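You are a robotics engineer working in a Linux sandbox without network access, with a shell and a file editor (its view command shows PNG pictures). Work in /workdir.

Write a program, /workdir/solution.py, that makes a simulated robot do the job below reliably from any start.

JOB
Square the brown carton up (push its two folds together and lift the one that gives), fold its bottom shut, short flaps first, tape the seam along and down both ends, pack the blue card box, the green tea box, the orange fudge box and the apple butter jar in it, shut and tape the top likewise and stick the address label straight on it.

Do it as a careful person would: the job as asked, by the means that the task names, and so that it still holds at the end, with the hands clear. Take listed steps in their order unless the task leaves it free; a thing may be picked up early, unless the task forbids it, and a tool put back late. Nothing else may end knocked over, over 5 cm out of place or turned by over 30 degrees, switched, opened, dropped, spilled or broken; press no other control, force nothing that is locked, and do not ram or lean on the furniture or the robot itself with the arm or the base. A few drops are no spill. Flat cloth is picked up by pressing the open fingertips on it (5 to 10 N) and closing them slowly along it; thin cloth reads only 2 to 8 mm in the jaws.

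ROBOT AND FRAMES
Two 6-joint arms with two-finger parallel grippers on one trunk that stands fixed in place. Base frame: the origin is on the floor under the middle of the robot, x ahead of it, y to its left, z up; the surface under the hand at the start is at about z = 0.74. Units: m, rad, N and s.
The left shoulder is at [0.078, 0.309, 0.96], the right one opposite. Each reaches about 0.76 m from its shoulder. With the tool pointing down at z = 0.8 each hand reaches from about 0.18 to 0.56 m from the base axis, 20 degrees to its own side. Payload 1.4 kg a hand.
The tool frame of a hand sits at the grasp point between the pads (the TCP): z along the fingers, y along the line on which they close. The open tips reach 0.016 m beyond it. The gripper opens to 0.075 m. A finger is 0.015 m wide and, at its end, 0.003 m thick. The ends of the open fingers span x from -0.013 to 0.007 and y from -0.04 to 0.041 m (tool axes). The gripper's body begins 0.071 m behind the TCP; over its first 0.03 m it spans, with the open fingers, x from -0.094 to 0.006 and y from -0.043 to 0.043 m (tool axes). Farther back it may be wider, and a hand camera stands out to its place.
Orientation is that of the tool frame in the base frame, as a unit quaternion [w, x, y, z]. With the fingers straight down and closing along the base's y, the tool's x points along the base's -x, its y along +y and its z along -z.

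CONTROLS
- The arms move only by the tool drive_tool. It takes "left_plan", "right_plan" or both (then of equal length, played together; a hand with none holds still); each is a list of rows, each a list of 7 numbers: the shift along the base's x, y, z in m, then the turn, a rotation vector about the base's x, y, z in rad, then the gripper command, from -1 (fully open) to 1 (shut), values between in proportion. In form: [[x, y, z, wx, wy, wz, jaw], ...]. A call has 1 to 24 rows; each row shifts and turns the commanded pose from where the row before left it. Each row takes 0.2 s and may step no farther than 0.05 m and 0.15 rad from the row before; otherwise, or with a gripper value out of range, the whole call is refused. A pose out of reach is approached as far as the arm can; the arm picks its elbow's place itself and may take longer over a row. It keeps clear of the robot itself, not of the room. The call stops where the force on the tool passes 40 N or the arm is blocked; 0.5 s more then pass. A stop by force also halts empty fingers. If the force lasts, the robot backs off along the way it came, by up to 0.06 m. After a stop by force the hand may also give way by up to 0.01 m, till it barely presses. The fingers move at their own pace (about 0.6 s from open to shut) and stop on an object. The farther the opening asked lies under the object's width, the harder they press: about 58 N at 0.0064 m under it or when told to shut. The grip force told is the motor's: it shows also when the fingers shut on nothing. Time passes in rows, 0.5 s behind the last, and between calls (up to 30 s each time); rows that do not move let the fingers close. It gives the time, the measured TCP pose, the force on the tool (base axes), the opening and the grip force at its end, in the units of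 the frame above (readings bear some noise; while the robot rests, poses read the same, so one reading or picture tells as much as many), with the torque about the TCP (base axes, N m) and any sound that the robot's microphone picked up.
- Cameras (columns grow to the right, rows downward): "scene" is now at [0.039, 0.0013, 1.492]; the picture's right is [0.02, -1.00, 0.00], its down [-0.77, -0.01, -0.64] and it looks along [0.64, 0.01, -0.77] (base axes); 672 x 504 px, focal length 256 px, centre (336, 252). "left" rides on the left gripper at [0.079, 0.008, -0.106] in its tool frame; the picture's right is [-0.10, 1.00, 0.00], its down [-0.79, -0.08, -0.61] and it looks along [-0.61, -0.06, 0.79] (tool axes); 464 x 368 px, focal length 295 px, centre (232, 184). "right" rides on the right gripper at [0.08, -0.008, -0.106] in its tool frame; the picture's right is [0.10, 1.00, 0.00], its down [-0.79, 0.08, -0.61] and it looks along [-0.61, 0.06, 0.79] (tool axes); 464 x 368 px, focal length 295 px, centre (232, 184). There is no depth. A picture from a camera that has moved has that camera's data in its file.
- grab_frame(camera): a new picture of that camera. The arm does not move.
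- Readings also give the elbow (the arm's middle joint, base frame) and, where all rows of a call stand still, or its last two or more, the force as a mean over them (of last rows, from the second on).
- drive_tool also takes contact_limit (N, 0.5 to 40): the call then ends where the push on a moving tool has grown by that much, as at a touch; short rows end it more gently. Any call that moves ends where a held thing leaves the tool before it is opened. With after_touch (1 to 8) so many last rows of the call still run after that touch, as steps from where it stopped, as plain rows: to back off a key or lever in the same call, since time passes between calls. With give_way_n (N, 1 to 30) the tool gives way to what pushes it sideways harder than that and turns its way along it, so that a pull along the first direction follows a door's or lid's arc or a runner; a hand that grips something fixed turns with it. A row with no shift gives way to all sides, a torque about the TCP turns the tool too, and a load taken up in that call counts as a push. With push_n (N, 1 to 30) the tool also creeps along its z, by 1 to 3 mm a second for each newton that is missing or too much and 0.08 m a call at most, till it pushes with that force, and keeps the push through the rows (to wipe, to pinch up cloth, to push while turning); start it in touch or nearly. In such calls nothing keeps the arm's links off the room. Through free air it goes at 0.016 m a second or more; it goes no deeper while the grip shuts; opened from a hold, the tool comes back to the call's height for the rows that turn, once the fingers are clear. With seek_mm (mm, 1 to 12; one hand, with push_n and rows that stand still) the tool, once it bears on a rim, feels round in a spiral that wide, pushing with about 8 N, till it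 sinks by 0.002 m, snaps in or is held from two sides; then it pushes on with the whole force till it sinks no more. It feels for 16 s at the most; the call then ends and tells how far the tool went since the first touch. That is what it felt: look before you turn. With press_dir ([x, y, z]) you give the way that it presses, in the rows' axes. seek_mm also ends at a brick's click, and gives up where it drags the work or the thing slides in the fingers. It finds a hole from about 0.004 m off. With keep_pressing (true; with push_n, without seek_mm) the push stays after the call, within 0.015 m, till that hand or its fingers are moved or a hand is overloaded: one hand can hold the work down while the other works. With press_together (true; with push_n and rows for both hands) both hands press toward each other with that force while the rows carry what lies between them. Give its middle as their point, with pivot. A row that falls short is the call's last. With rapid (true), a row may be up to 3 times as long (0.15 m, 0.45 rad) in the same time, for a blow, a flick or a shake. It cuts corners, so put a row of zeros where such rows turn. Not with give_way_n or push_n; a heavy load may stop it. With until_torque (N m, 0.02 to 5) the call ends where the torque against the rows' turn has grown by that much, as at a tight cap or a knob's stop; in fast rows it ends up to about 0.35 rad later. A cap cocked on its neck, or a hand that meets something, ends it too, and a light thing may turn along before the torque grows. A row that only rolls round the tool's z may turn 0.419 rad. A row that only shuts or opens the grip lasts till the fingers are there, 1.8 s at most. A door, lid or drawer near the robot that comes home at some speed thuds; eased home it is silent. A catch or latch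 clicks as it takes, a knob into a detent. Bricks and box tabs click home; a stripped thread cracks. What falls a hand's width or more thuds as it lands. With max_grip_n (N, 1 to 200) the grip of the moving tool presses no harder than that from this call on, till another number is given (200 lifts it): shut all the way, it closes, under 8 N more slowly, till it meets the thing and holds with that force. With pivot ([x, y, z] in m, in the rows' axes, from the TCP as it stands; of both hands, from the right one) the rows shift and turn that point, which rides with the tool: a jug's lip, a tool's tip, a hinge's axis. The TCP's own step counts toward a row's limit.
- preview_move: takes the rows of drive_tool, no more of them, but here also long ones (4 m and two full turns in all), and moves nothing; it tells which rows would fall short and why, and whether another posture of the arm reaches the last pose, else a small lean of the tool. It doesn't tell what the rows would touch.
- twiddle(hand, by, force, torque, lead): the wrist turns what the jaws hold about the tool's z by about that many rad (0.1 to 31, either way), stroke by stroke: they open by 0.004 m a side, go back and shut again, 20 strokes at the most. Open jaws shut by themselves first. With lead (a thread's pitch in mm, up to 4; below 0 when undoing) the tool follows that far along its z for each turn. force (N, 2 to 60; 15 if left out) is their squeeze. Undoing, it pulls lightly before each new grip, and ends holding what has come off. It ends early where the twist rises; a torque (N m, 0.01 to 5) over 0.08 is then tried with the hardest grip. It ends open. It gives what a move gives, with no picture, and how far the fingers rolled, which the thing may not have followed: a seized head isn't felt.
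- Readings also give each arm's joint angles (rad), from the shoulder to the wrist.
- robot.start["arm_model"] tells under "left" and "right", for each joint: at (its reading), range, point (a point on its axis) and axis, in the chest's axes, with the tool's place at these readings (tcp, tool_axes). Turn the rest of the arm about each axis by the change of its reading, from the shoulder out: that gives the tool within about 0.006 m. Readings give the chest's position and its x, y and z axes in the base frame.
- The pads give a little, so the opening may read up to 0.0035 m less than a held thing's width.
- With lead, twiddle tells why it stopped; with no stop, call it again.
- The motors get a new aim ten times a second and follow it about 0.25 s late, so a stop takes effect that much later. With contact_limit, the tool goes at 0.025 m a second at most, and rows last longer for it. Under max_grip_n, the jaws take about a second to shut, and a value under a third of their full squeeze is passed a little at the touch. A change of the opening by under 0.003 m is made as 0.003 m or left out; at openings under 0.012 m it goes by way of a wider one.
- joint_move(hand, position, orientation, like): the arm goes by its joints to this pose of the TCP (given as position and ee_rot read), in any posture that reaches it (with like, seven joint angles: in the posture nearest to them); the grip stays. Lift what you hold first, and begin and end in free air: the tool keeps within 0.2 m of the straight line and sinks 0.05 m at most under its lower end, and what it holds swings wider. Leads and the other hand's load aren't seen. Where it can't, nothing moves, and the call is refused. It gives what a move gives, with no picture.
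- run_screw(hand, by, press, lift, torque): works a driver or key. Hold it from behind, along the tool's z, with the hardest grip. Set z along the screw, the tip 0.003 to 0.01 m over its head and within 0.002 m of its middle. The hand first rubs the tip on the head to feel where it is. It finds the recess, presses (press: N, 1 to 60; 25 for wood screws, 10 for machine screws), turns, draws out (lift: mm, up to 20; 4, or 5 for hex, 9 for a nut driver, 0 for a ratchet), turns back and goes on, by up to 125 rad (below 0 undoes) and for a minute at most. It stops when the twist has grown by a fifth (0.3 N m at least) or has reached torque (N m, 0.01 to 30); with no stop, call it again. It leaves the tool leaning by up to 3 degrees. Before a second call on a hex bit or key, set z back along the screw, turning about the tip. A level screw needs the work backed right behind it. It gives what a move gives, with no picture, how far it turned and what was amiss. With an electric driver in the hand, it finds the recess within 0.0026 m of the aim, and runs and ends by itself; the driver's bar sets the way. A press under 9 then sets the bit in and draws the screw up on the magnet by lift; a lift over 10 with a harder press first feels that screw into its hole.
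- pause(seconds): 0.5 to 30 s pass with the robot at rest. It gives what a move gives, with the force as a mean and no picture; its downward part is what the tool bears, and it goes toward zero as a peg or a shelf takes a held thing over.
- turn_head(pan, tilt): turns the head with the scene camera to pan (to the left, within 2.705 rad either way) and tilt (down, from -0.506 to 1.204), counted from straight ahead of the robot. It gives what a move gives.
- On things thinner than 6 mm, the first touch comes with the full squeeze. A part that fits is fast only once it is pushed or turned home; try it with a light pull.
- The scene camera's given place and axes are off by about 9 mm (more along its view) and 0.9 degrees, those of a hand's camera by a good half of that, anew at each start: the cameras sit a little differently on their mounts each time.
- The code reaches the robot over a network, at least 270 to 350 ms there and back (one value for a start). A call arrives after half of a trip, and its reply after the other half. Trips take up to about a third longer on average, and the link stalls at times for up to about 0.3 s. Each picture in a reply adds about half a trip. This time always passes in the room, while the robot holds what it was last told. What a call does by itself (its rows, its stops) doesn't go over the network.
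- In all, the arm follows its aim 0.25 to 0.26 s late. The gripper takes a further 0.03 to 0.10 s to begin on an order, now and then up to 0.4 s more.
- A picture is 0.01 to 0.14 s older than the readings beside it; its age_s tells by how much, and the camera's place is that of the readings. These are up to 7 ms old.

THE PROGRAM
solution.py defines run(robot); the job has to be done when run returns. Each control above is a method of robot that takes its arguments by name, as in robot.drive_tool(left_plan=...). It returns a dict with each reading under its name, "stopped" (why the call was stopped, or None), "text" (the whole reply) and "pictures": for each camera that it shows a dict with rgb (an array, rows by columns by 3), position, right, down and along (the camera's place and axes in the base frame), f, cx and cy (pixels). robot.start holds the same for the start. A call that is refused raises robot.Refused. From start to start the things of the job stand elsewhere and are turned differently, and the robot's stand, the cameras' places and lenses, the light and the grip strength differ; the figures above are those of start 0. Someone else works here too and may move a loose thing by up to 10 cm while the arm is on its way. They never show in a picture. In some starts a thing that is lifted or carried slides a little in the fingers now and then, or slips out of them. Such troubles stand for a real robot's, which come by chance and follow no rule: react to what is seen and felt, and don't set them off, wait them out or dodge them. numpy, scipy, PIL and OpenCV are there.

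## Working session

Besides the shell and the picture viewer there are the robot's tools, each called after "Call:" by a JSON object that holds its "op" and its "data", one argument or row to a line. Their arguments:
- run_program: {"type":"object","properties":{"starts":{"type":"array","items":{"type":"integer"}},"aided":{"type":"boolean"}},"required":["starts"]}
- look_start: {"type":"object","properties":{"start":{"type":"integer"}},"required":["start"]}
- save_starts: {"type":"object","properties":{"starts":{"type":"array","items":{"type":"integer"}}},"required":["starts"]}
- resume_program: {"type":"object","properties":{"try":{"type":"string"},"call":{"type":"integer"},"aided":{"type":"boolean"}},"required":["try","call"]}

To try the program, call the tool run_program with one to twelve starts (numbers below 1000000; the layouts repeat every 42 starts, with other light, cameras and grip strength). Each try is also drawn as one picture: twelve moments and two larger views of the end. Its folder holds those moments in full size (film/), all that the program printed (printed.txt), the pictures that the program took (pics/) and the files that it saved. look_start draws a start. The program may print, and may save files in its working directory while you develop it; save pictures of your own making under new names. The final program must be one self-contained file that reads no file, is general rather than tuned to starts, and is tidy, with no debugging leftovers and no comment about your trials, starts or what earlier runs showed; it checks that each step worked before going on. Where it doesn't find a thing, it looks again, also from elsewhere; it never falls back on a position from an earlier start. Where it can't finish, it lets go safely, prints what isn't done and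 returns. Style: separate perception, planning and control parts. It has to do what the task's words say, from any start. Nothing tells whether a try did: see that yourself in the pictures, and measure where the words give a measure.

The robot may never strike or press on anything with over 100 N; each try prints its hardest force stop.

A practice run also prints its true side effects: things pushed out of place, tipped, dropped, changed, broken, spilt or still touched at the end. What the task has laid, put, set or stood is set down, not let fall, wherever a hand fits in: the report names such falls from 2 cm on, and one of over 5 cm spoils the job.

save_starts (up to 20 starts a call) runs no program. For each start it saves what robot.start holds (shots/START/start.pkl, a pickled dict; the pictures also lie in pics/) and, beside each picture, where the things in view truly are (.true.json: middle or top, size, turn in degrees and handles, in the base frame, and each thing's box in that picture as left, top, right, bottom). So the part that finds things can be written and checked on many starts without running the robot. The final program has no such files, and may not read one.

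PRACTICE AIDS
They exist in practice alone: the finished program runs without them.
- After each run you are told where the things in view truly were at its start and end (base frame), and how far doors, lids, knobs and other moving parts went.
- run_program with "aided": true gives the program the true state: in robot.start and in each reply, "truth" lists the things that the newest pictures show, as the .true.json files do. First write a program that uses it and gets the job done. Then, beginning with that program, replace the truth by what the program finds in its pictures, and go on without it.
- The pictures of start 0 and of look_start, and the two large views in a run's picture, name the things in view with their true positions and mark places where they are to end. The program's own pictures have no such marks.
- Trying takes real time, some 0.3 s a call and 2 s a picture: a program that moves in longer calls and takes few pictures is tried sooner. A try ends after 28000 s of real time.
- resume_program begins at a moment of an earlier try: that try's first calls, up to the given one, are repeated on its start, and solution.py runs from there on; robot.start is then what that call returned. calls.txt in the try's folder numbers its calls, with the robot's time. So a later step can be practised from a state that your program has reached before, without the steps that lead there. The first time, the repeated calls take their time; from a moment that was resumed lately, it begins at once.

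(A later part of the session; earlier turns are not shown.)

View /workdir/v/a.png

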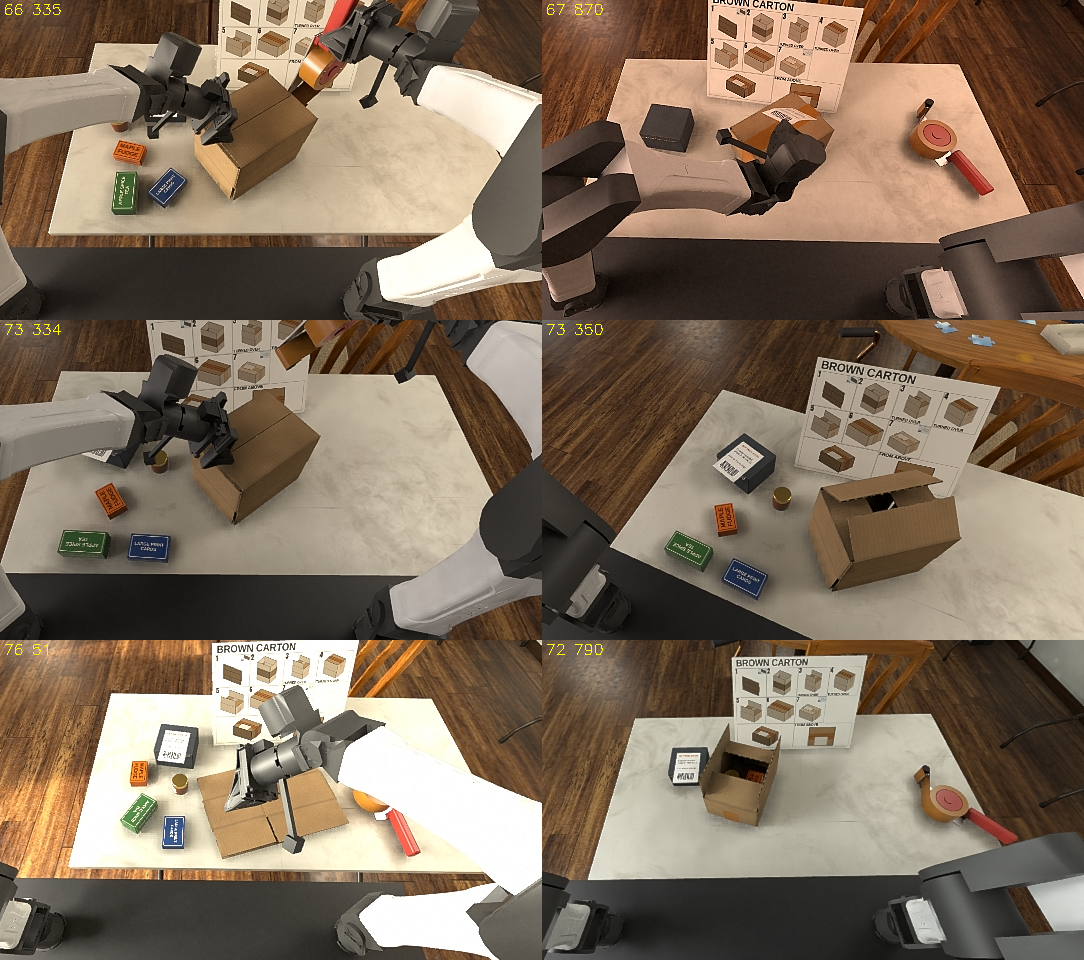

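```bash
cd /workdir && wc -l src/*.py && cat src/80_job.py
```

```text
   151 src/10_geometry.py
   145 src/20_robot.py
   268 src/30_things.py
   413 src/40_perception.py
   244 src/50_planning.py
   505 src/60_scripts.py
   160 src/65_places.py
   234 src/70_control.py
   111 src/75_eye.py
   638 src/80_job.py
    70 src/hook.py
  2939 total
# ======================================================================================
# The job
# ======================================================================================

class Job:
    """The steps of the job. Each looks, acts and checks, and can be begun again after a setback."""

    TRIES = 5
    SQUARE = 83                         # the least angle between the walls that will do
    GOODS_GRIP, LABEL_GRIP = 12, 20
    HALF_FOLDED = 25                    # the angle guessed for a flap that has got away from the finger
    ROOMY, MOST_PUSH = 0.64, 0.036      # how far off the leaflet should stand, and how far it may be pushed

    def __init__(self, robot):
        self.driver = Driver(robot)
        self.eye = Eye(self.driver)
        self.scene = self.first_scene = self.places = None
        self.wall_taped = False                 # the right wall, where the strip begins, can't be seen
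        self.sprung = {}                        # angles to which the flaps go back if the hands let go
        self.carried = {}                       # for a hand: what it carries, and the paths to put that back

    def steps(self):
        return {'find the things': self.survey,
                'make room': self.make_room,
                'square the carton': self.square,
                'stand it bottom up': lambda: self.stand(self.places.upturned),
                'lay the tape gun ready': self.ready_gun,
                'fold the bottom shut': lambda: self.fold(self.places.upturned),
                'tape the bottom': self.tape,
                'lay it on its side': self.tumble,
                'stand it upright': lambda: self.stand(self.places.upright),
                **{f'pack the {name}': lambda name=name: self.pack(name) for name in STOWAGE},
                'fold the top shut': lambda: self.fold(self.places.upright),
                'tape the top': self.tape,
                'stick the label on': self.label,
                'put the tape gun back': self.return_gun}

    def run(self):
        names = list(self.steps())
        for name, step in self.steps().items():
            if not self.attempt(name, step):
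                print('Not done: ' + '; '.join(names[names.index(name):]) + '.')
                return
        self.park()
        print('The carton is packed, taped and labelled.')

    def attempt(self, name, step):
        for _ in range(self.TRIES):
            try:
                step()
                return True
            except Setback as setback:
                print(f'Trying to {name}: {setback}.')
                self.recover()
        return False

    def recover(self):
        """Put down what the hands hold, let go and get clear."""
        if self.sprung:
            self.sprung, self.scene.carton = {}, replace(self.scene.carton, **self.sprung)
        for action in (self.let_go, self.back_off, self.put_down, self.park):
            for arm in ARMS:
                try:
                    action(arm)
                except Setback as setback:
                    print(f'Getting the {arm.name} hand clear: {setback}.')

    def let_go(self, arm):
        """Stop pushing, and open jaws that pinch something which is not being carried."""
        driver = self.driver
        driver.relax(arm)
        if driver.gap(arm) < 0.01:
            self.carried.pop(arm, None)
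            driver.unload(arm)
        if arm not in self.carried and driver.key[arm].gaps[0] == 0 and driver.gap(arm) > 0.001:
            driver.grip(arm, min(driver.gap(arm) + 0.03, OPEN))

    def back_off(self, arm):
        driver = self.driver
        if not driver.is_parked(arm):
            driver.follow(plan_retreat(driver.here(arm), self.room().beside(driver.here(other(arm)))), step=0.015)

    def room(self, *without):
        carried = [thing for thing, _, _ in self.carried.values()]
        return self.scene.room(*without, *carried) if self.scene else UNKNOWN_ROOM

    def park(self, *arms):
        for arm in arms or (RIGHT, LEFT):
            if not self.driver.is_parked(arm):
                self.go(posture(arm, Arm.PARKED))

    def go(self, *paths):
        for path in paths:
            self.driver.travel(path, self.room())

    def look(self, *shapes, **free):
        """Find the carton with the arms out of the way."""
        self.park()
        return self.eye.carton(shapes or [self.scene.carton], **free)

    def survey(self):
        self.park()
        self.eye.calibrate()
        self.scene = self.eye.survey()
        self.first_scene = replace(self.scene)

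    # ---- Carrying ----

    def pick_up(self, thing, take, lift, width, force):
        """Take a thing that reads so wide in the jaws and lift it."""
        driver, arm = self.driver, take.arm
        self.go(take)
        self.eye.confirm(thing, arm if isinstance(thing, Good) else None)
        driver.follow(take, step=0.012, every=4, steer=[arm], guard=0.02)
        driver.settle(arm)
        self.carried[arm] = thing, lift[:1] + replace(take[-1:], gaps=0, held=lift.held), take[::-1]
        if abs(driver.grip(arm, 0, force) - width) > 0.008:
            raise Setback(f'the {thing.name} is not in the jaws')
        driver.relax(arm)
        if isinstance(thing, Gun):
            driver.load[arm] = Gun.WEIGHT, driver.pose(arm).local(thing.frame.place(Gun.CENTRE))
        driver.follow(lift)
        if abs(driver.gap(arm) - width) > 0.008:
            raise Setback(f'the {thing.name} has slipped')

    def put_down(self, arm, *paths):
        """Set down what a hand carries, at the end of the given way or else where it was taken."""
        driver = self.driver
        if arm not in self.carried:
            return
        lower, leave = paths or self.carried[arm][1:]
        if length(driver.where(arm, NIL) - lower.tcp()[0]) > 0.03:
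            self.go(lower)
        driver.follow(lower.shifted(0.004 * UP), step=0.012, every=4, steer=[arm], guard=0.03)
        driver.follow(replace(lower[-1:], pushes=downward(4)), step=0.004)
        driver.unload(arm)
        driver.relax(arm)
        del self.carried[arm]
        driver.grip(arm, leave.gaps[0])
        driver.follow(leave[1:], step=0.015)

    def move(self, good, target, plan):
        take, lift, lower, leave = plan
        self.pick_up(good, take, lift, good.size[1], self.GOODS_GRIP)
        self.go(lower)
        self.put_down(take.arm, lower, leave)
        self.scene.goods[good.name] = target
        self.park()
        self.scene.goods[good.name] = self.eye.thing(target)

    def slide_gun(self, target):
        driver, scene = self.driver, self.scene
        self.park()
        gun = scene.gun = self.eye.thing(scene.gun)
        if gun.is_near(target, 0.02, 6):
            return
        take, slide, leave = plan_gun_slide(gun, target, self.room(gun))
        self.go(take)
        self.eye.confirm(gun)
        driver.follow(take, step=0.012, every=4, steer=[RIGHT], guard=0.02)
        driver.settle(RIGHT)
        if abs(driver.grip(RIGHT, 0) - Gun.HANDLE) > 0.008:
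            driver.grip(RIGHT, GUN_GAP)
            raise Setback('the tape gun is not in the jaws')
        driver.follow(slide, step=0.012, every=6, steer=[RIGHT])
        driver.relax(RIGHT)
        driver.grip(RIGHT, GUN_GAP)
        driver.follow(leave[1:])
        scene.gun = target
        self.park()
        gun = scene.gun = self.eye.thing(target)
        if not gun.is_near(target, 0.03, 12):
            raise Setback('the tape gun is not at its place')

    def return_gun(self):
        self.slide_gun(plan_gun_return(self.scene.gun, self.first_scene.gun, self.room(self.scene.gun)))

    def clear(self, needed, *but):
        """Move the goods that stand where space is needed or where the hands will not get at them later."""
        scene, goods, carton = self.scene, self.scene.goods, self.places.upright
        for name in sorted(goods, key=lambda name: -goods[name].y):
            good = goods[name]
            if good not in but and (in_the_way(good, needed) or not is_feasible(plan_fetching, good, scene, carton)):
                self.park()
                good = goods[name] = self.eye.thing(good)
                self.move(good, *plan_clearing(good, scene, needed, carton))

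    def push_leaflet(self):
        """Push the leaflet back a little if it leaves the carton no room to open."""
        driver, scene = self.driver, self.scene
        distance = min(self.ROOMY, self.first_scene.leaflet.x + self.MOST_PUSH) - scene.leaflet.x
        if distance < 0.01:
            return
        try:
            meet, push = plan_leaflet_push(scene.leaflet, distance, self.room(scene.leaflet))
        except Setback:
            return
        self.go(meet)
        driver.follow(meet)
        driver.settle(RIGHT)
        scene.leaflet = replace(scene.leaflet, x=scene.leaflet.x + distance)
        driver.follow(push[:1], step=0.005, every=3, steer=[RIGHT], guard=0.03)
        driver.relax(RIGHT)
        driver.follow(push[1:])
        self.park()
        scene.leaflet, scene.brown_print = self.eye.leaflet(scene.table)

    def make_room(self):
        scene = self.scene
        if not self.places:
            self.push_leaflet()
            self.places = choose_places(scene)
        self.clear(self.places.needed)
        self.look()
        scene.gun = self.eye.thing(scene.gun, self.eye.latest)
        try:
            target = plan_gun_clearing(scene, self.places)
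        except Setback:                         # the carton may lie in the gun's way
            self.place_flat(scene.carton)
            target = plan_gun_clearing(scene, self.places)
        if target is not scene.gun:
            self.slide_gun(target)

    def ready_gun(self):
        """Bring the gun to where it can be taken up, and draw it nearer first if its handle is too far off."""
        driver, scene = self.driver, self.scene
        for _ in range(3):
            self.park()
            gun = scene.gun = self.eye.thing(scene.gun)
            with suppress(Setback):
                target = plan_gun_parking(scene, self.places.sealing, self.places.upturned)
                break
            behind, pull = plan_gun_pull(gun, self.room(gun))
            self.go(behind)
            self.eye.confirm(gun)
            driver.follow(behind, step=0.012, every=4, steer=[RIGHT], guard=0.02)
            driver.follow(pull, step=0.008)
        else:
            raise Setback('the tape gun is out of reach')
        if target is not gun:
            self.slide_gun(target)

    # ---- Erecting ----

    def drag(self, flat, paths):
        """Slide the flat carton under the fingertips."""
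        driver, arms = self.driver, [path.arm for path in paths]
        self.go(*paths)
        self.eye.confirm(flat)
        driver.follow(*[path[:2] for path in paths], step=0.015, every=3, steer=arms)
        driver.follow(*[path[2:-2] for path in paths], step=0.008, every=3, press=arms)
        driver.follow(*[path[[-3] * 3] for path in paths], every=1, press=arms)
        driver.relax(*arms)
        driver.follow(*[path[-1:] for path in paths])

    def place_flat(self, flat):
        """Bring the carton to its place for squaring, as far as can be, and tell where it has got to."""
        for _ in range(3):
            target = replace(self.places.flat, shear=flat.shear)
            if flat.shear > 40 or flat.is_near(target, 0.018, 5):
                break
            try:
                plan = plan_drag(flat, target, self.room(flat))
            except Setback:
                break
            self.drag(flat, plan.paths)
            flat = self.look(target, flat)
        return flat

    def look_opened(self):
        """Find the lying carton, however far it has opened."""
        carton = self.look(*[replace(self.scene.carton, shear=shear) for shear in (2, 45, 90)], shear=4)
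        if carton.shear < 6:
            carton = self.scene.carton = replace(carton, shear=2)
        return carton

    def pin(self, flat, land, nudge, pin, leave):
        """Feel for the table, then for the ledge by which the lower flap juts out, and press on that.

        Tell by how much the ledge is off the planned one.
        """
        driver, amends = self.driver, NIL
        for _ in range(4):
            driver.follow(land[:2], step=0.01, every=3, steer=[LEFT])
            driver.follow(land[2:], step=0.003)
            table = driver.where(LEFT)[2]
            shift = amends + (table - TABLE_Z + 0.0005) * UP
            driver.follow(nudge[:1].shifted(shift), step=0.004)
            driver.follow(nudge[1:].shifted(shift), step=0.004, every=1, steer=[LEFT])
            shift = shift - driver.error(LEFT) * (1, 1, 0)
            driver.follow(pin.shifted(shift), step=0.004)
            layers = round((driver.where(LEFT)[2] - table) / (Carton.CARD + 0.0004) + 0.15)
            if layers == 1:
                return shift
            amends = amends + (flat.frame.along(0.006, 0, 0.002) if layers < 1 else -0.002 * UP)
            driver.relax(LEFT)
            driver.follow(leave[:2].shifted(shift), step=0.01)
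        raise Setback('the fingertip does not find the lower flap')

    def square(self):
        driver = self.driver
        flat = self.place_flat(self.look_opened() if self.scene.carton.shear > 2 else self.look())
        if flat.shear > self.SQUARE:
            return
        land, nudge, pin, leave, meet, arc, back = plan_squaring(flat, self.room(flat))
        self.go(land, meet)
        self.eye.confirm(flat)
        pinned = self.pin(flat, land, nudge, pin, leave)
        along, across = flat.frame.axes.T[:2]
        ahead = (NUDGE + pinned @ along) * along
        driver.follow(meet[:3].shifted(ahead), step=0.01, every=3, steer=[RIGHT])
        driver.follow(meet[3:].shifted(ahead), step=0.003)
        slid = 0.002 - driver.error(RIGHT) @ across
        if slid > 0.024:
            raise Setback('the carton slides away')
        self.scene.carton = replace(flat, shear=90)
        driver.bear(arc.shifted(ahead + slid * across), guard=0.035, keep=1)
        driver.pause(15)
        driver.relax(RIGHT)
        driver.follow(back.shifted(ahead + slid * across))
        driver.relax(LEFT)
        driver.follow(leave.shifted(pinned), step=0.01)
        if self.look_opened().shear < self.SQUARE:
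            raise Setback('the carton is not square')

    def stand(self, target):
        driver, tube = self.driver, self.look()
        enter, hook, pinch, carry, land, leave = plan_raising(tube, target, self.room(tube))
        self.go(enter)
        self.eye.confirm(tube)
        driver.follow(enter, step=0.012, every=3, steer=[LEFT], guard=0.015)
        driver.follow(hook, step=0.015)
        driver.follow(pinch)
        driver.grip(LEFT, 0)
        driver.follow(carry, step=0.015, every=6, steer=[LEFT], guard=0.04)
        driver.follow(land, step=0.008, every=5, steer=[LEFT], guard=0.04)
        driver.relax(LEFT)
        driver.grip(LEFT, OPEN)
        driver.follow(leave, step=0.015)
        self.scene.carton = replace(target, shear=tube.shear)
        if not self.look(self.scene.carton, tube, **({} if tube.tail_shut else dict(shear=2))).standing:
            raise Setback('the carton does not stand')

    def clamp(self, plan):
        """Take the carton by its ends through a plan's moves."""
        driver = self.driver
        clamps, moves, releases = (plan.paths[i::3] for i in range(3))
        self.go(*clamps)
        self.eye.confirm(self.scene.carton)
        driver.follow(*[path[:2] for path in clamps], step=0.015)
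        driver.settle(*ARMS)
        driver.follow(*[path[2:] for path in clamps], step=0.006)
        driver.follow(*moves, step=0.008)
        driver.follow(*releases, step=0.01)

    def tumble(self):
        carton, target = self.look(), self.places.lying
        self.clamp(plan_tumble(carton, target, self.room(carton)))
        self.scene.carton = target
        if self.look(target, carton).standing:
            raise Setback('the carton has not gone over')

    # ---- Sealing ----

    def steady(self, target):
        """Hold the open carton at its place with the right hand; tell the way to let go of it."""
        driver, carton = self.driver, self.scene.carton
        target = replace(carton, x=target.x, y=target.y, yaw=target.yaw)
        take, slide, turn, leave = plan_steadying(carton, target, self.room(carton))
        self.go(take)
        self.eye.confirm(carton)
        driver.follow(take, step=0.012, every=3, steer=[RIGHT], guard=0.015)
        driver.settle(RIGHT)
        if not 0.001 < driver.grip(RIGHT, 0) < 0.007:
            raise Setback('the flap is not in the jaws')
        driver.follow(slide, step=0.01, every=6, steer=[RIGHT])
        driver.follow(turn, step=0.012, every=4, steer=[RIGHT])
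        self.sprung['right'] = 20
        self.eye.carton([steadied(target)])
        return leave

    def folded(self, **sprung):
        self.sprung.update(sprung)
        self.scene.carton = replace(self.scene.carton, **dict.fromkeys(sprung, 90))

    def bend(self, name, path):
        """Push a flap over; if that fails, it is left part way."""
        self.sprung[name] = self.HALF_FOLDED
        self.driver.bear(path)

    def fold_short_flaps(self, place):
        """The left hand is left holding its flap down; the right one stays down by itself."""
        driver, scene = self.driver, self.scene
        let_go = self.steady(place) if scene.carton.left < 45 else None
        left_in, left_fold, left_hold, right_in, right_fold, overbend, right_out = plan_short_flaps(
            scene.carton, self.room(scene.carton), driver.here(RIGHT))
        self.go(left_in)
        driver.follow(left_in, step=0.015)
        driver.settle(LEFT, within=0.002)
        self.bend('left', left_fold)
        self.folded(left=66)
        driver.follow(left_hold, step=0.004, guard=0.03)
        if let_go:
            driver.relax(RIGHT)
            driver.follow(let_go, step=0.008)
        if scene.carton.right < 90:
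            self.go(right_in)
            driver.follow(right_in, step=0.015)
            self.bend('right', right_fold)
            driver.follow(overbend, step=0.014, every=1, steer=[RIGHT])
            driver.settle(RIGHT, within=0.004, tries=3)
            driver.pause(8)
            self.folded(right=90)
            driver.relax(RIGHT)
            driver.follow(right_out)
            self.park(RIGHT)
        self.eye.carton([scene.carton])

    def fold_near_flap(self, way_in, fold):
        self.go(way_in)
        self.eye.confirm(self.scene.carton)
        self.driver.follow(way_in, step=0.015)
        self.bend('near', fold)
        self.folded(left=90, near=SPRUNG)

    def crease_near_flap(self):
        driver, carton = self.driver, self.scene.carton
        way_in, fold, _, way_out = plan_near_flap(carton, self.room(carton), driver.here(LEFT))
        self.fold_near_flap(way_in, fold)
        driver.relax(RIGHT)
        driver.follow(way_out)
        self.scene.carton = replace(self.scene.carton, near=SPRUNG)
        self.park(RIGHT)
        self.eye.carton([self.scene.carton])

    def fold_long_flaps(self):
        """The left hand is left holding both down."""
        driver, carton = self.driver, self.scene.carton
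        near_in, near_fold, near_hold, near_out, far_in, far_fold, hold = plan_long_flaps(
            carton, self.room(carton), driver.here(LEFT))
        if driver.is_parked(LEFT):
            self.go(far_in)
        self.fold_near_flap(near_in, near_fold)
        driver.follow(near_hold, step=0.004, every=2, press=[RIGHT])
        driver.relax(LEFT)
        driver.follow(far_in, step=0.012, every=3, steer=[LEFT])
        self.bend('far', far_fold)
        self.folded(far=SPRUNG)
        driver.follow(hold, step=0.004, every=2, press=[LEFT], guard=0.025)
        driver.relax(RIGHT)
        driver.follow(near_out)

    def fold(self, place):
        carton, self.wall_taped = self.scene.carton, False
        carton = self.look(*[replace(carton, **{name: angle}) for name in SHUT for angle in (0, self.HALF_FOLDED, 50)
                             if getattr(carton, name) == self.HALF_FOLDED])
        if carton.near < 45:
            self.fold_short_flaps(place)
            self.crease_near_flap()
        self.fold_long_flaps()
        self.check_shut()

    def check_shut(self):
        self.park(RIGHT)
        if not is_shut(self.eye.view(), self.scene.carton):
            self.sprung['far'] = self.HALF_FOLDED
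            raise Setback('the far flap is not down')

    def hold_flaps(self, carton):
        """Press the folded flaps down again."""
        driver = self.driver
        hold, = plan_holding(carton, self.room(carton))
        self.go(hold)
        self.eye.confirm(carton)
        driver.follow(hold[:2], step=0.012)
        driver.settle(LEFT)
        driver.follow(hold[2:], step=0.005)
        self.folded(near=SPRUNG, far=SPRUNG)
        driver.follow(hold[[-1] * 2], every=1, press=[LEFT])
        self.check_shut()

    def is_sealed(self):
        scene = self.scene
        shut = replace(self.look(scene.carton, replace(scene.carton, **SHUT)), **SHUT)
        if self.wall_taped and is_taped(self.eye.latest, shut):
            scene.carton = shut
        return scene.carton is shut

    def tape(self):
        driver, scene = self.driver, self.scene
        if not self.sprung:
            self.ready_gun()
            if scene.carton.far < 45:
                self.fold(scene.carton)
            elif self.is_sealed():
                return
            else:
                self.hold_flaps(scene.carton)
        view = self.eye.view()
        carton, gun = self.eye.carton([scene.carton], view), self.eye.thing(scene.gun, view)
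        scene.gun = gun
        take, lift = plan_gun_lift(gun, self.room(gun))
        room = self.room(gun, carton)
        showing = plan_taping(carton, GUN_GRASP, room).paths[0]
        self.pick_up(gun, take, lift, Gun.HANDLE, 200)
        self.go(showing)
        self.roll_tape(plan_taping(carton, self.eye.gun_grasp(view), room))
        self.put_down(RIGHT)
        if not self.is_sealed():
            raise Setback('the tape has not stuck all the way')

    def roll_tape(self, plan):
        """Lay one strip. The roller feels for the first wall and the top, since the gun is long and the wrist soft."""
        driver = self.driver
        approach, touch, wall, corner, first, second, over, down, leave, press = plan

        def roll(path, **options):
            driver.follow(path, step=0.007, every=2, **{'press' if path.pushes.any() else 'steer': [RIGHT]}, **options)

        def roll_wall(path, **options):
            """The left hand takes up half of the push."""
            hold = driver.key[LEFT]
            driver.follow(replace(hold, pushes=hold.pushes - path.pushes[0] / 2))
            roll(path, **options)
            driver.relax(RIGHT)
            driver.follow(hold)
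        driver.follow(approach, step=0.012, every=3, steer=[RIGHT])
        self.eye.confirm(self.scene.carton)
        driver.heard.clear()
        for _ in range(2):
            driver.follow(approach[-1:], step=0.012, every=3, steer=[RIGHT])
            driver.follow(touch, every=1, press=[RIGHT])
            felt = driver.felt(RIGHT)
            roll_wall(wall.shifted(felt))
            if driver.heard['rip'] > 1:         # the tape rips off the roll as it sticks
                break
        self.wall_taped |= driver.heard['rip'] > 0
        roll(corner.shifted(felt))
        roll(first.shifted(felt))
        self.sprung = {}
        driver.relax(LEFT)
        self.back_off(LEFT)
        self.go(press)
        driver.follow(press, step=0.008)
        roll(second.shifted(felt))
        felt = felt + driver.felt(RIGHT)
        roll(over.shifted(felt))
        driver.heard.clear()
        roll_wall(down.shifted(felt), until='snap')
        driver.follow(leave, step=0.015)
        driver.relax(LEFT)
        driver.follow(press[:1])

    # ---- Packing and labelling ----

    def peek(self, thing):
        """A view from close above a thing's place, by the right hand's camera."""
        self.go(*plan_peek(thing.frame.origin, self.room()))
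        return self.eye.hand_view(RIGHT)

    def locate(self, good):
        """Where a good is on the table, or None if it is in the carton."""
        for look in (self.eye.view, lambda: self.peek(good)):
            with suppress(Setback):
                return self.eye.thing(good, look())
        if not is_packed(self.peek(self.scene.carton), good, self.scene.carton):
            raise Setback(f'the {good.name} is not to be seen')

    def fetch(self, good):
        """Bring a good to where the right hand can take it, and tell where it has got to."""
        try:
            passing = plan_passing(good, self.scene)
        except Setback:
            self.clear(stage(self.scene.table), good)
            passing = plan_passing(good, self.scene)
        self.move(good, *passing)
        return self.scene.goods[good.name]

    def pack(self, name):
        scene, carton = self.scene, self.look()
        good = scene.goods[name] = self.locate(scene.goods[name])
        if good:
            try:
                plan = plan_packing(good, carton, self.room(good, carton))
            except Setback:
                good = self.fetch(good)
                plan = plan_packing(good, carton, self.room(good, carton))
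            take, lift, way_in, way_out = plan
            self.pick_up(good, take, lift, good.size[1], self.GOODS_GRIP)
            self.go(way_in)
            self.eye.confirm(carton)
            self.put_down(RIGHT, way_in, way_out)
            if not is_packed(self.eye.hand_view(RIGHT), good, carton):
                raise Setback(f'the {name} is not in the carton')
        del scene.goods[name]

    def lay_label(self, carton):
        driver, scene = self.driver, self.scene
        feeder = scene.feeder = self.eye.thing(scene.feeder)
        if not is_loaded(self.eye.latest, feeder):
            raise Setback('the label is not to be seen')
        take, draw, lay, leave, dab = plan_labelling(feeder, carton, self.room(feeder, carton))
        self.go(take)
        self.eye.confirm(feeder)
        driver.follow(take[:2])
        driver.settle(LEFT)
        driver.follow(take[2:], step=0.008, every=2, steer=[LEFT], guard=0.015)
        driver.grip(LEFT, 0, self.LABEL_GRIP)
        driver.follow(draw, step=0.01)
        self.go(lay)
        self.eye.confirm(carton)
        if is_loaded(self.eye.latest, feeder):
            raise Setback('the label has stayed on the feeder')
        driver.follow(lay, step=0.008, every=2, steer=[LEFT])
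        self.go(dab)
        driver.follow(dab[:4], step=0.008)
        driver.grip(LEFT, leave.gaps[0])
        driver.follow(leave, step=0.01)
        driver.follow(dab[4:], step=0.01)

    def label(self):
        carton = self.look()
        if not find_label(self.eye.latest, carton):
            self.lay_label(carton)
            carton = self.look()
        label = find_label(self.eye.latest, carton)
        if not label:
            raise Setback('the label is not on the carton')
        dabs, = plan_smoothing(label, carton, self.room(carton))
        self.go(dabs)
        self.eye.confirm(carton)
        self.driver.follow(dabs, step=0.012)
        if abs(label.yaw - carton.yaw) > 8:
            print('The label is not quite straight.')


def run(robot):
    Job(robot).run()
```

```bash
cd /workdir && cat src/70_control.py src/75_eye.py
```

```text
# ======================================================================================
# Control
# ======================================================================================

class Driver:
    """Moves the arms along paths. A push is made by aiming beyond the place with the soft joints."""

    def __init__(self, robot):
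        self.robot = robot
        self.reading = dict(robot.start)
        self.heard = Counter()
        self.aim = {arm: self.read_pose(arm) for arm in ARMS}       # what the robot has last been told
        self.key = {arm: Path(arm, self.where(arm), self.pose(arm).axes, self.gap(arm)) for arm in ARMS}
        self.bias, self.give = dict.fromkeys(ARMS, NIL), dict.fromkeys(ARMS, NIL)
        self.load = dict.fromkeys(ARMS)         # weight and its centre in the tool frame
        self.bracing = None                     # the arm that takes up the other's push, till the next move

    def joints(self, arm):
        return np.array(self.reading[f'{arm.name}_joint angles'])[[0, 1, 3, 4, 5, 6]]

    def pose(self, arm):
        return Frame(*arm.chain(self.joints(arm))[:2])

    def read_pose(self, arm):
        """The pose as the robot reckons it, in which its rows count."""
        w, x, y, z = self.reading[f'{arm.name}_ee_rot']
        return Frame(V(*self.reading[f'{arm.name}_position']), Rotation.from_quat([x, y, z, w]).as_matrix())

    def gap(self, arm):
        return self.reading[f'{arm.name}_finger_gap']

    def is_parked(self, arm):
        return np.abs(self.joints(arm) - Arm.PARKED).max() < 0.15

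    def where(self, arm, spot=TIP):
        return self.pose(arm).place(spot)

    def here(self, arm):
        """The hand's measured pose as a path of one key."""
        key, pose = self.key[arm], self.pose(arm)
        return replace(key, points=pose.place(key.spot), turns=pose.axes, pushes=NIL)

    def error(self, arm):
        """From where the hand's spot is to where it should be."""
        key = self.key[arm]
        return key.points[0] - self.where(arm, key.spot)

    def restart(self, arm):
        """Go on from where the hand is."""
        self.key[arm], self.bias[arm], self.give[arm] = self.here(arm), NIL, NIL

    def call(self, name, **arguments):
        try:
            reply = getattr(self.robot, name)(**arguments)
        except self.robot.Refused as refusal:
            raise Setback(f'{name} was refused: {refusal}') from None
        self.reading.update(reply)
        self.heard.update((reply.get('heard') or '').split(', '))
        return reply

    def pause(self, seconds):
        self.call('pause', seconds=seconds)

    def command(self, paths, **options):
        """Send the keys of the paths, which are close together, as rows."""
        if self.bracing and all(path.arm is not self.bracing for path in paths):
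            paths = [*paths, self.key[self.bracing][[0] * len(paths[0])]]
        courses, self.bracing = {}, None
        for path in paths:
            arm = path.arm
            joints = replace(path, pushes=path.pushes + self.bias[arm]).aims()[0]
            if self.load[arm]:
                weight, centre = self.load[arm]
                joints = joints + weight * arm.jacobian(path.joints()[0], centre)[..., 2] / Arm.STIFFNESS
            tcp, turns = arm.ideal(joints.clip(Arm.LOW + (0.02, 0.02, 0.4, 0.02, 0.1, 0.02), Arm.HIGH - 0.02))[:2]
            courses[arm] = (Path(arm, self.aim[arm].origin, self.aim[arm].axes, path.gaps[0], spot=NIL)
                            + Path(arm, tcp, turns, path.gaps, spot=NIL))
        counts = np.max([course.steps(0.048) for course in courses.values()], 0)
        courses = {arm: course[:1] + course.divided(counts) for arm, course in courses.items()}
        for first in range(0, counts.sum(), 24):
            plans = {}
            for arm, course in courses.items():
                part = course[first:first + 25]
                plans[f'{arm.name}_plan'] = np.c_[np.diff(part.points, axis=0),
                                                  turn_between(part.turns[:-1], part.turns[1:]),
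                                                  np.clip(1 - 2 * part.gaps[1:] / OPEN, -1, 1)].tolist()
            reply = self.call('drive_tool', **plans, **options)
            if reply['stopped']:
                for arm in ARMS:
                    self.aim[arm] = self.read_pose(arm)
                    self.restart(arm)
                raise Setback(reply['stopped'])
            short = re.findall(r'(\w+) hand out of reach.*?row (\d+).*?short by ([\d.]+) m and ([\d.]+) rad', reply['text'])
            for arm, course in courses.items():
                self.note_aim(arm, course[first:first + 25], short)
            if short:
                raise Setback(f'the {short[0][0]} arm fell short')
        for path in paths:
            self.key[path.arm] = path[-1:].shifted(-self.give[path.arm])

    def note_aim(self, arm, rows, short):
        """The robot's aim stays where the rows got to; a row that falls short is the last, and is gone only in part."""
        if short:
            rows = rows[:int(short[0][1]) + 1]
            self.restart(arm)
        shift, turn = rows.points[-2] - rows.points[-1], turn_between(rows.turns[-1], rows.turns[-2])
        lacking = max([0, *(min(max(float(metres) / (length(shift) + 1e-3), float(angle) / (length(turn) + 0.05)), 1)
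                            for name, _, metres, angle in short if name == arm.name)])
        self.aim[arm] = Frame(rows.points[-1] + lacking * shift, turn_of(lacking * turn) @ rows.turns[-1])

    def follow(self, *paths, step=0.02, every=200, steer=(), press=(), guard=None, until=None):
        """Go along the paths together, looking at the readings after every so many rows.

        Arms in steer are brought back to their paths. Arms in press are steered across their push
        and go along it as far as it takes to keep it up. A lag over guard is a setback, and the
        sound named in until ends the move.
        """
        courses = [self.key[path.arm] + path for path in paths]
        if any(course[1:].joints()[1].min() < -0.02 for course in courses):
            raise Setback('the move is out of reach')
        counts = np.max([course.steps(step) for course in courses], 0)
        courses = [course.divided(counts) for course in courses]
        for first in range(0, counts.sum(), every):
            for course in courses:
                self.swing_bias(course.arm, course.pushes[first])
            self.command([course[first:first + every].shifted(self.give[course.arm]) for course in courses])
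            for path in paths:
                if guard and length(self.error(path.arm)) > guard:
                    raise Setback(f'the {path.arm.name} hand met something')
                if path.arm in steer or path.arm in press:
                    self.correct(path.arm, path.arm in press)
            if until in self.heard:
                break

    def bear(self, path, guard=0.025, keep=0.6):
        """Push a stiff crease along a path, and wait where it lags. The other hand takes up the push.

        Of what had to be added to the push at one key, only a share is kept for the next.
        """
        arm, holder = path.arm, other(path.arm)
        course = self.key[arm] + path
        course = course.divided(course.steps(0.012))
        self.felt(holder)
        held = self.key[holder].shifted(-self.error(holder) * (1, 1, 0))
        share = 0.8 * (length(held.pushes[0]) > 1 or 0.001 < self.gap(holder) < 0.01)
        for key in (course[i:i + 1] for i in range(len(course))):
            self.swing_bias(arm, key.pushes[0])
            self.bias[arm] = keep * self.bias[arm]
            for _ in range(4):
                back = share * (key.pushes + self.bias[arm]) * (1, 1, 0)
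                self.command([key, replace(held, pushes=held.pushes - back)])
                self.bracing, self.key[holder], lag = holder, held, length(self.error(arm))
                self.correct(arm)
                self.correct(holder, pressing=True)
                self.give[holder] = NIL
                if lag < 0.009:
                    break
            if lag > guard:
                raise Setback(f'the {arm.name} hand met something')

    def swing_bias(self, arm, push):
        """What a push has lacked turns along with it."""
        before = self.key[arm].pushes[0]
        if min(length(before), length(push)) > 1 and before @ push > 0:
            self.bias[arm] = turn_of(np.cross(before, push) / length(before) / length(push)) @ self.bias[arm]

    def correct(self, arm, pressing=False):
        key, error = self.key[arm], self.error(arm)
        directions = np.eye(3)
        self.give[arm] = NIL
        if pressing and length(key.pushes[0]) > 1:
            normal, *across = np.linalg.svd(key.pushes)[2]
            directions = np.array(across)
            self.bias[arm] = self.bias[arm] - normal * (self.bias[arm] @ normal)
            self.give[arm] = -normal * np.clip(error @ normal, -0.025, 0.025)
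        jacobian = arm.jacobian(self.joints(arm), key.spot) @ directions.T
        softness = jacobian.T @ (jacobian / Arm.STIFFNESS[:, None])
        bias = self.bias[arm] + 0.6 * np.linalg.solve(softness, directions @ error) @ directions
        self.bias[arm] = bias * min(1, (4 if pressing else 7) / max(length(bias), 1e-9))

    def felt(self, arm):
        """How far off its path a pressing hand has met the surface; it goes on from there."""
        give, self.give[arm] = self.give[arm], NIL
        self.key[arm] = self.key[arm].shifted(give)
        return give

    def settle(self, *arms, within=0.0015, tries=5):
        """Work off what friction leaves between free hands and their places."""
        for _ in range(tries):
            off = [arm for arm in arms if length(self.error(arm)) > within]
            if not off:
                break
            for arm in off:
                self.correct(arm)
            self.command([self.key[arm] for arm in off])

    def relax(self, *arms):
        """Stop pushing and stay where the hands are."""
        for arm in arms:
            self.bias[arm] = self.give[arm] = NIL
            self.key[arm] = replace(self.here(arm), pushes=self.key[arm].pushes)
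        self.follow(*[self.here(arm) for arm in arms])

    def unload(self, arm):
        self.load[arm], self.key[arm] = None, replace(self.key[arm], held=None)

    def grip(self, arm, gap, force=200):
        """Move the fingers alone and tell the opening that they come to."""
        self.key[arm] = replace(self.key[arm], gaps=gap)
        jaw = float(np.clip(1 - 2 * gap / OPEN, -1, 1))
        self.call('drive_tool', **{f'{arm.name}_plan': [[0] * 6 + [jaw]]}, max_grip_n=force)
        return self.gap(arm)

    def travel(self, path, room):
        """Go through free air to the first key of a path."""
        arm, goal = path.arm, replace(path[:1], pushes=NIL)
        room = room.solid().beside(self.here(other(arm)))
        gap = max(goal.gaps[0], self.gap(arm)) if goal.held is None else self.gap(arm)
        postures = [self.joints(arm), *room.route(arm, self.joints(arm), goal.joints()[0][0], gap, goal.held)]
        stride = 0.11 if goal.held is None else 0.07
        joints = np.concatenate([[*np.linspace(a, b, int(np.abs(b - a).max() / stride) + 2)[1:], b]
                                 for a, b in zip(postures, postures[1:])])
        tcp, turns = arm.chain(joints)[:2]
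        clear = np.r_[room.clearance(arm, joints[:-1], gap) > 0.025, True]
        gaps = np.where(clear.cumsum() > 0, goal.gaps[0], self.key[arm].gaps[0])    # the jaws wait till they are clear
        self.bias[arm] = self.give[arm] = NIL
        self.command([replace(goal, points=tcp + turns @ goal.spot, turns=turns, gaps=gaps)])
        pose, aim = self.read_pose(arm), self.aim[arm]
        off, skew = pose.origin - aim.origin, turn_between(aim.axes, pose.axes)
        if goal.held is None and length(off) < 0.04:
            share = 0.9 if length(off) > 0.008 or length(skew) > 0.06 else 0.3
            self.aim[arm] = Frame(aim.origin + share * off, turn_of(share * skew) @ aim.axes)


class Eye:
    """Takes the pictures and keeps the scene up to date."""

    HEAD = ((0, 1.05), (-0.4, 0.95), (0.4, 0.95))

    def __init__(self, driver):
        self.driver = driver
        self.calibration = Calibration()
        self.scene = self.head = self.latest = None
        self.doubted = {}

    def picture(self, camera):
        return self.driver.call('grab_frame', camera=camera)['pictures'][camera]

    def view(self, head=HEAD[0]):
        """A new view by the scene camera, in which the robot counts as not seen."""
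        if head != self.head:
            self.driver.call('turn_head', pan=head[0], tilt=head[1])
            self.head = head
        picture = self.picture('scene')
        self.mount = Camera.of(picture)
        view = self.latest = View(self.calibration.camera(self.mount), picture['rgb'])
        view.hidden |= view.mask([PLATFORM.corners()], 2)
        for arm in ARMS:
            view.hide(*arm.balls(self.driver.joints(arm), self.driver.gap(arm)))
        return view

    def hand_view(self, arm):
        picture = self.picture(arm.name)
        camera, read, true = Camera.of(picture), self.driver.read_pose(arm), self.driver.pose(arm)
        view = View(replace(camera, origin=true.place(read.local(camera.origin)),
                            axes=true.axes @ read.axes.T @ camera.axes), picture['rgb'])
        centres, radii = arm.balls(self.driver.joints(arm), self.driver.gap(arm))
        view.hide(centres[:len(HAND) - 5], radii[:len(HAND) - 5] - 0.004)
        return view

    def find(self, name, finder, view):
        """What the finder finds in the given view or, failing that, in new ones."""
        for head in (None, *self.HEAD):
            if thing := finder(self.view(head) if head else view):
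                return thing
        raise Setback(f'the {name} is not to be seen')

    def calibrate(self):
        """Show each fingertip to the scene camera in the postures that tell most."""
        driver, calibration, empty = self.driver, self.calibration, self.view()
        table = self.find('table', find_table, empty)
        leaflet = self.leaflet(table, empty)[0]
        room = Room([table.frame.box((0, -0.7, 0), (0.7, 0.7, 0.075)), *leaflet.boxes()], [])
        empty.hidden |= ~empty.mask(table.hulls())
        for arm in ARMS:
            postures, seen = showing_postures(arm, empty, room.beside(driver.here(other(arm)))), 0
            while seen < 8 and len(postures):
                joints = postures[np.linalg.det(calibration.doubt(self.mount, arm, postures)).argmax()]
                postures = postures[length(postures - joints) > 0.4]
                driver.travel(posture(arm, joints), room)
                view, sighting = self.view(), (self.mount, arm, driver.joints(arm))
                reach = int(3.5 * np.sqrt(calibration.doubt(*sighting).diagonal().max())) + 2
                if (pixel := find_fingertip(view, empty, driver.pose(arm), reach)) is not None:
                    calibration.add(pixel, *sighting)
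                    seen += 1
            driver.travel(posture(arm, Arm.PARKED), room)

    def survey(self):
        view = self.view()
        table = self.find('table', find_table, view)
        scene = self.scene = Scene(table, *self.leaflet(table, view))
        scene.feeder = self.thing(Feeder(0, 0, 0), view)
        scene.gun = self.thing(Gun(0, 0, 0), view)
        scene.goods = {good.name: self.thing(good, view) for good in GOODS}
        self.carton([Carton(0.45, -0.15, 0)], view=view)
        return scene

    def leaflet(self, table, view=None):
        """The leaflet, and the points on it that look like card."""
        leaflet = self.find('leaflet', lambda view: find_leaflet(view, table), view or self.view())
        return leaflet, brown_print(self.latest, leaflet)

    def thing(self, thing, view=None):
        """Where a good, the feeder or the gun is now."""
        scene, carton = self.scene, self.scene.carton

        def finder(view):
            covered = view.mask(scene.leaflet.hulls() + ([carton.mouth()] if carton and carton.standing else []))
            return find_thing(view, thing, lambda place: scene.table.inset(place) > 0 and not covered[view.pixels(place)])
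        return self.find(thing.name, finder, view or self.view())

    def carton(self, shapes, view=None, **free):
        self.scene.carton = self.find('carton', lambda view: find_carton(view, self.scene, shapes, free),
                                      view or self.view())
        return self.scene.carton

    def confirm(self, thing, arm=None):
        """Make sure, with the hands at it, that a thing has not been moved; by a hand's camera if one is named.

        A doubt is not raised again about a thing that a clear look has since found at the same place.
        """
        view, most = (self.hand_view(arm), 0.018) if arm else (self.view(), 0.014)
        before = self.doubted.pop(thing.name, None)
        if has_moved(view, self.scene, thing, most) and not (before and before.apart(thing) < 0.005):
            self.doubted[thing.name] = thing
            raise Setback(f'the {thing.name} seems to have been moved')

    def gun_grasp(self, before):
        """The right tool's frame in that of the gun that it holds."""
        gun = find_held_gun(self.view(), before, HeldGun(self.driver.pose(RIGHT), GUN_GRASP))
        if not gun:
            raise Setback('the tape gun is not to be seen in the hand')
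        return gun.grasp
```

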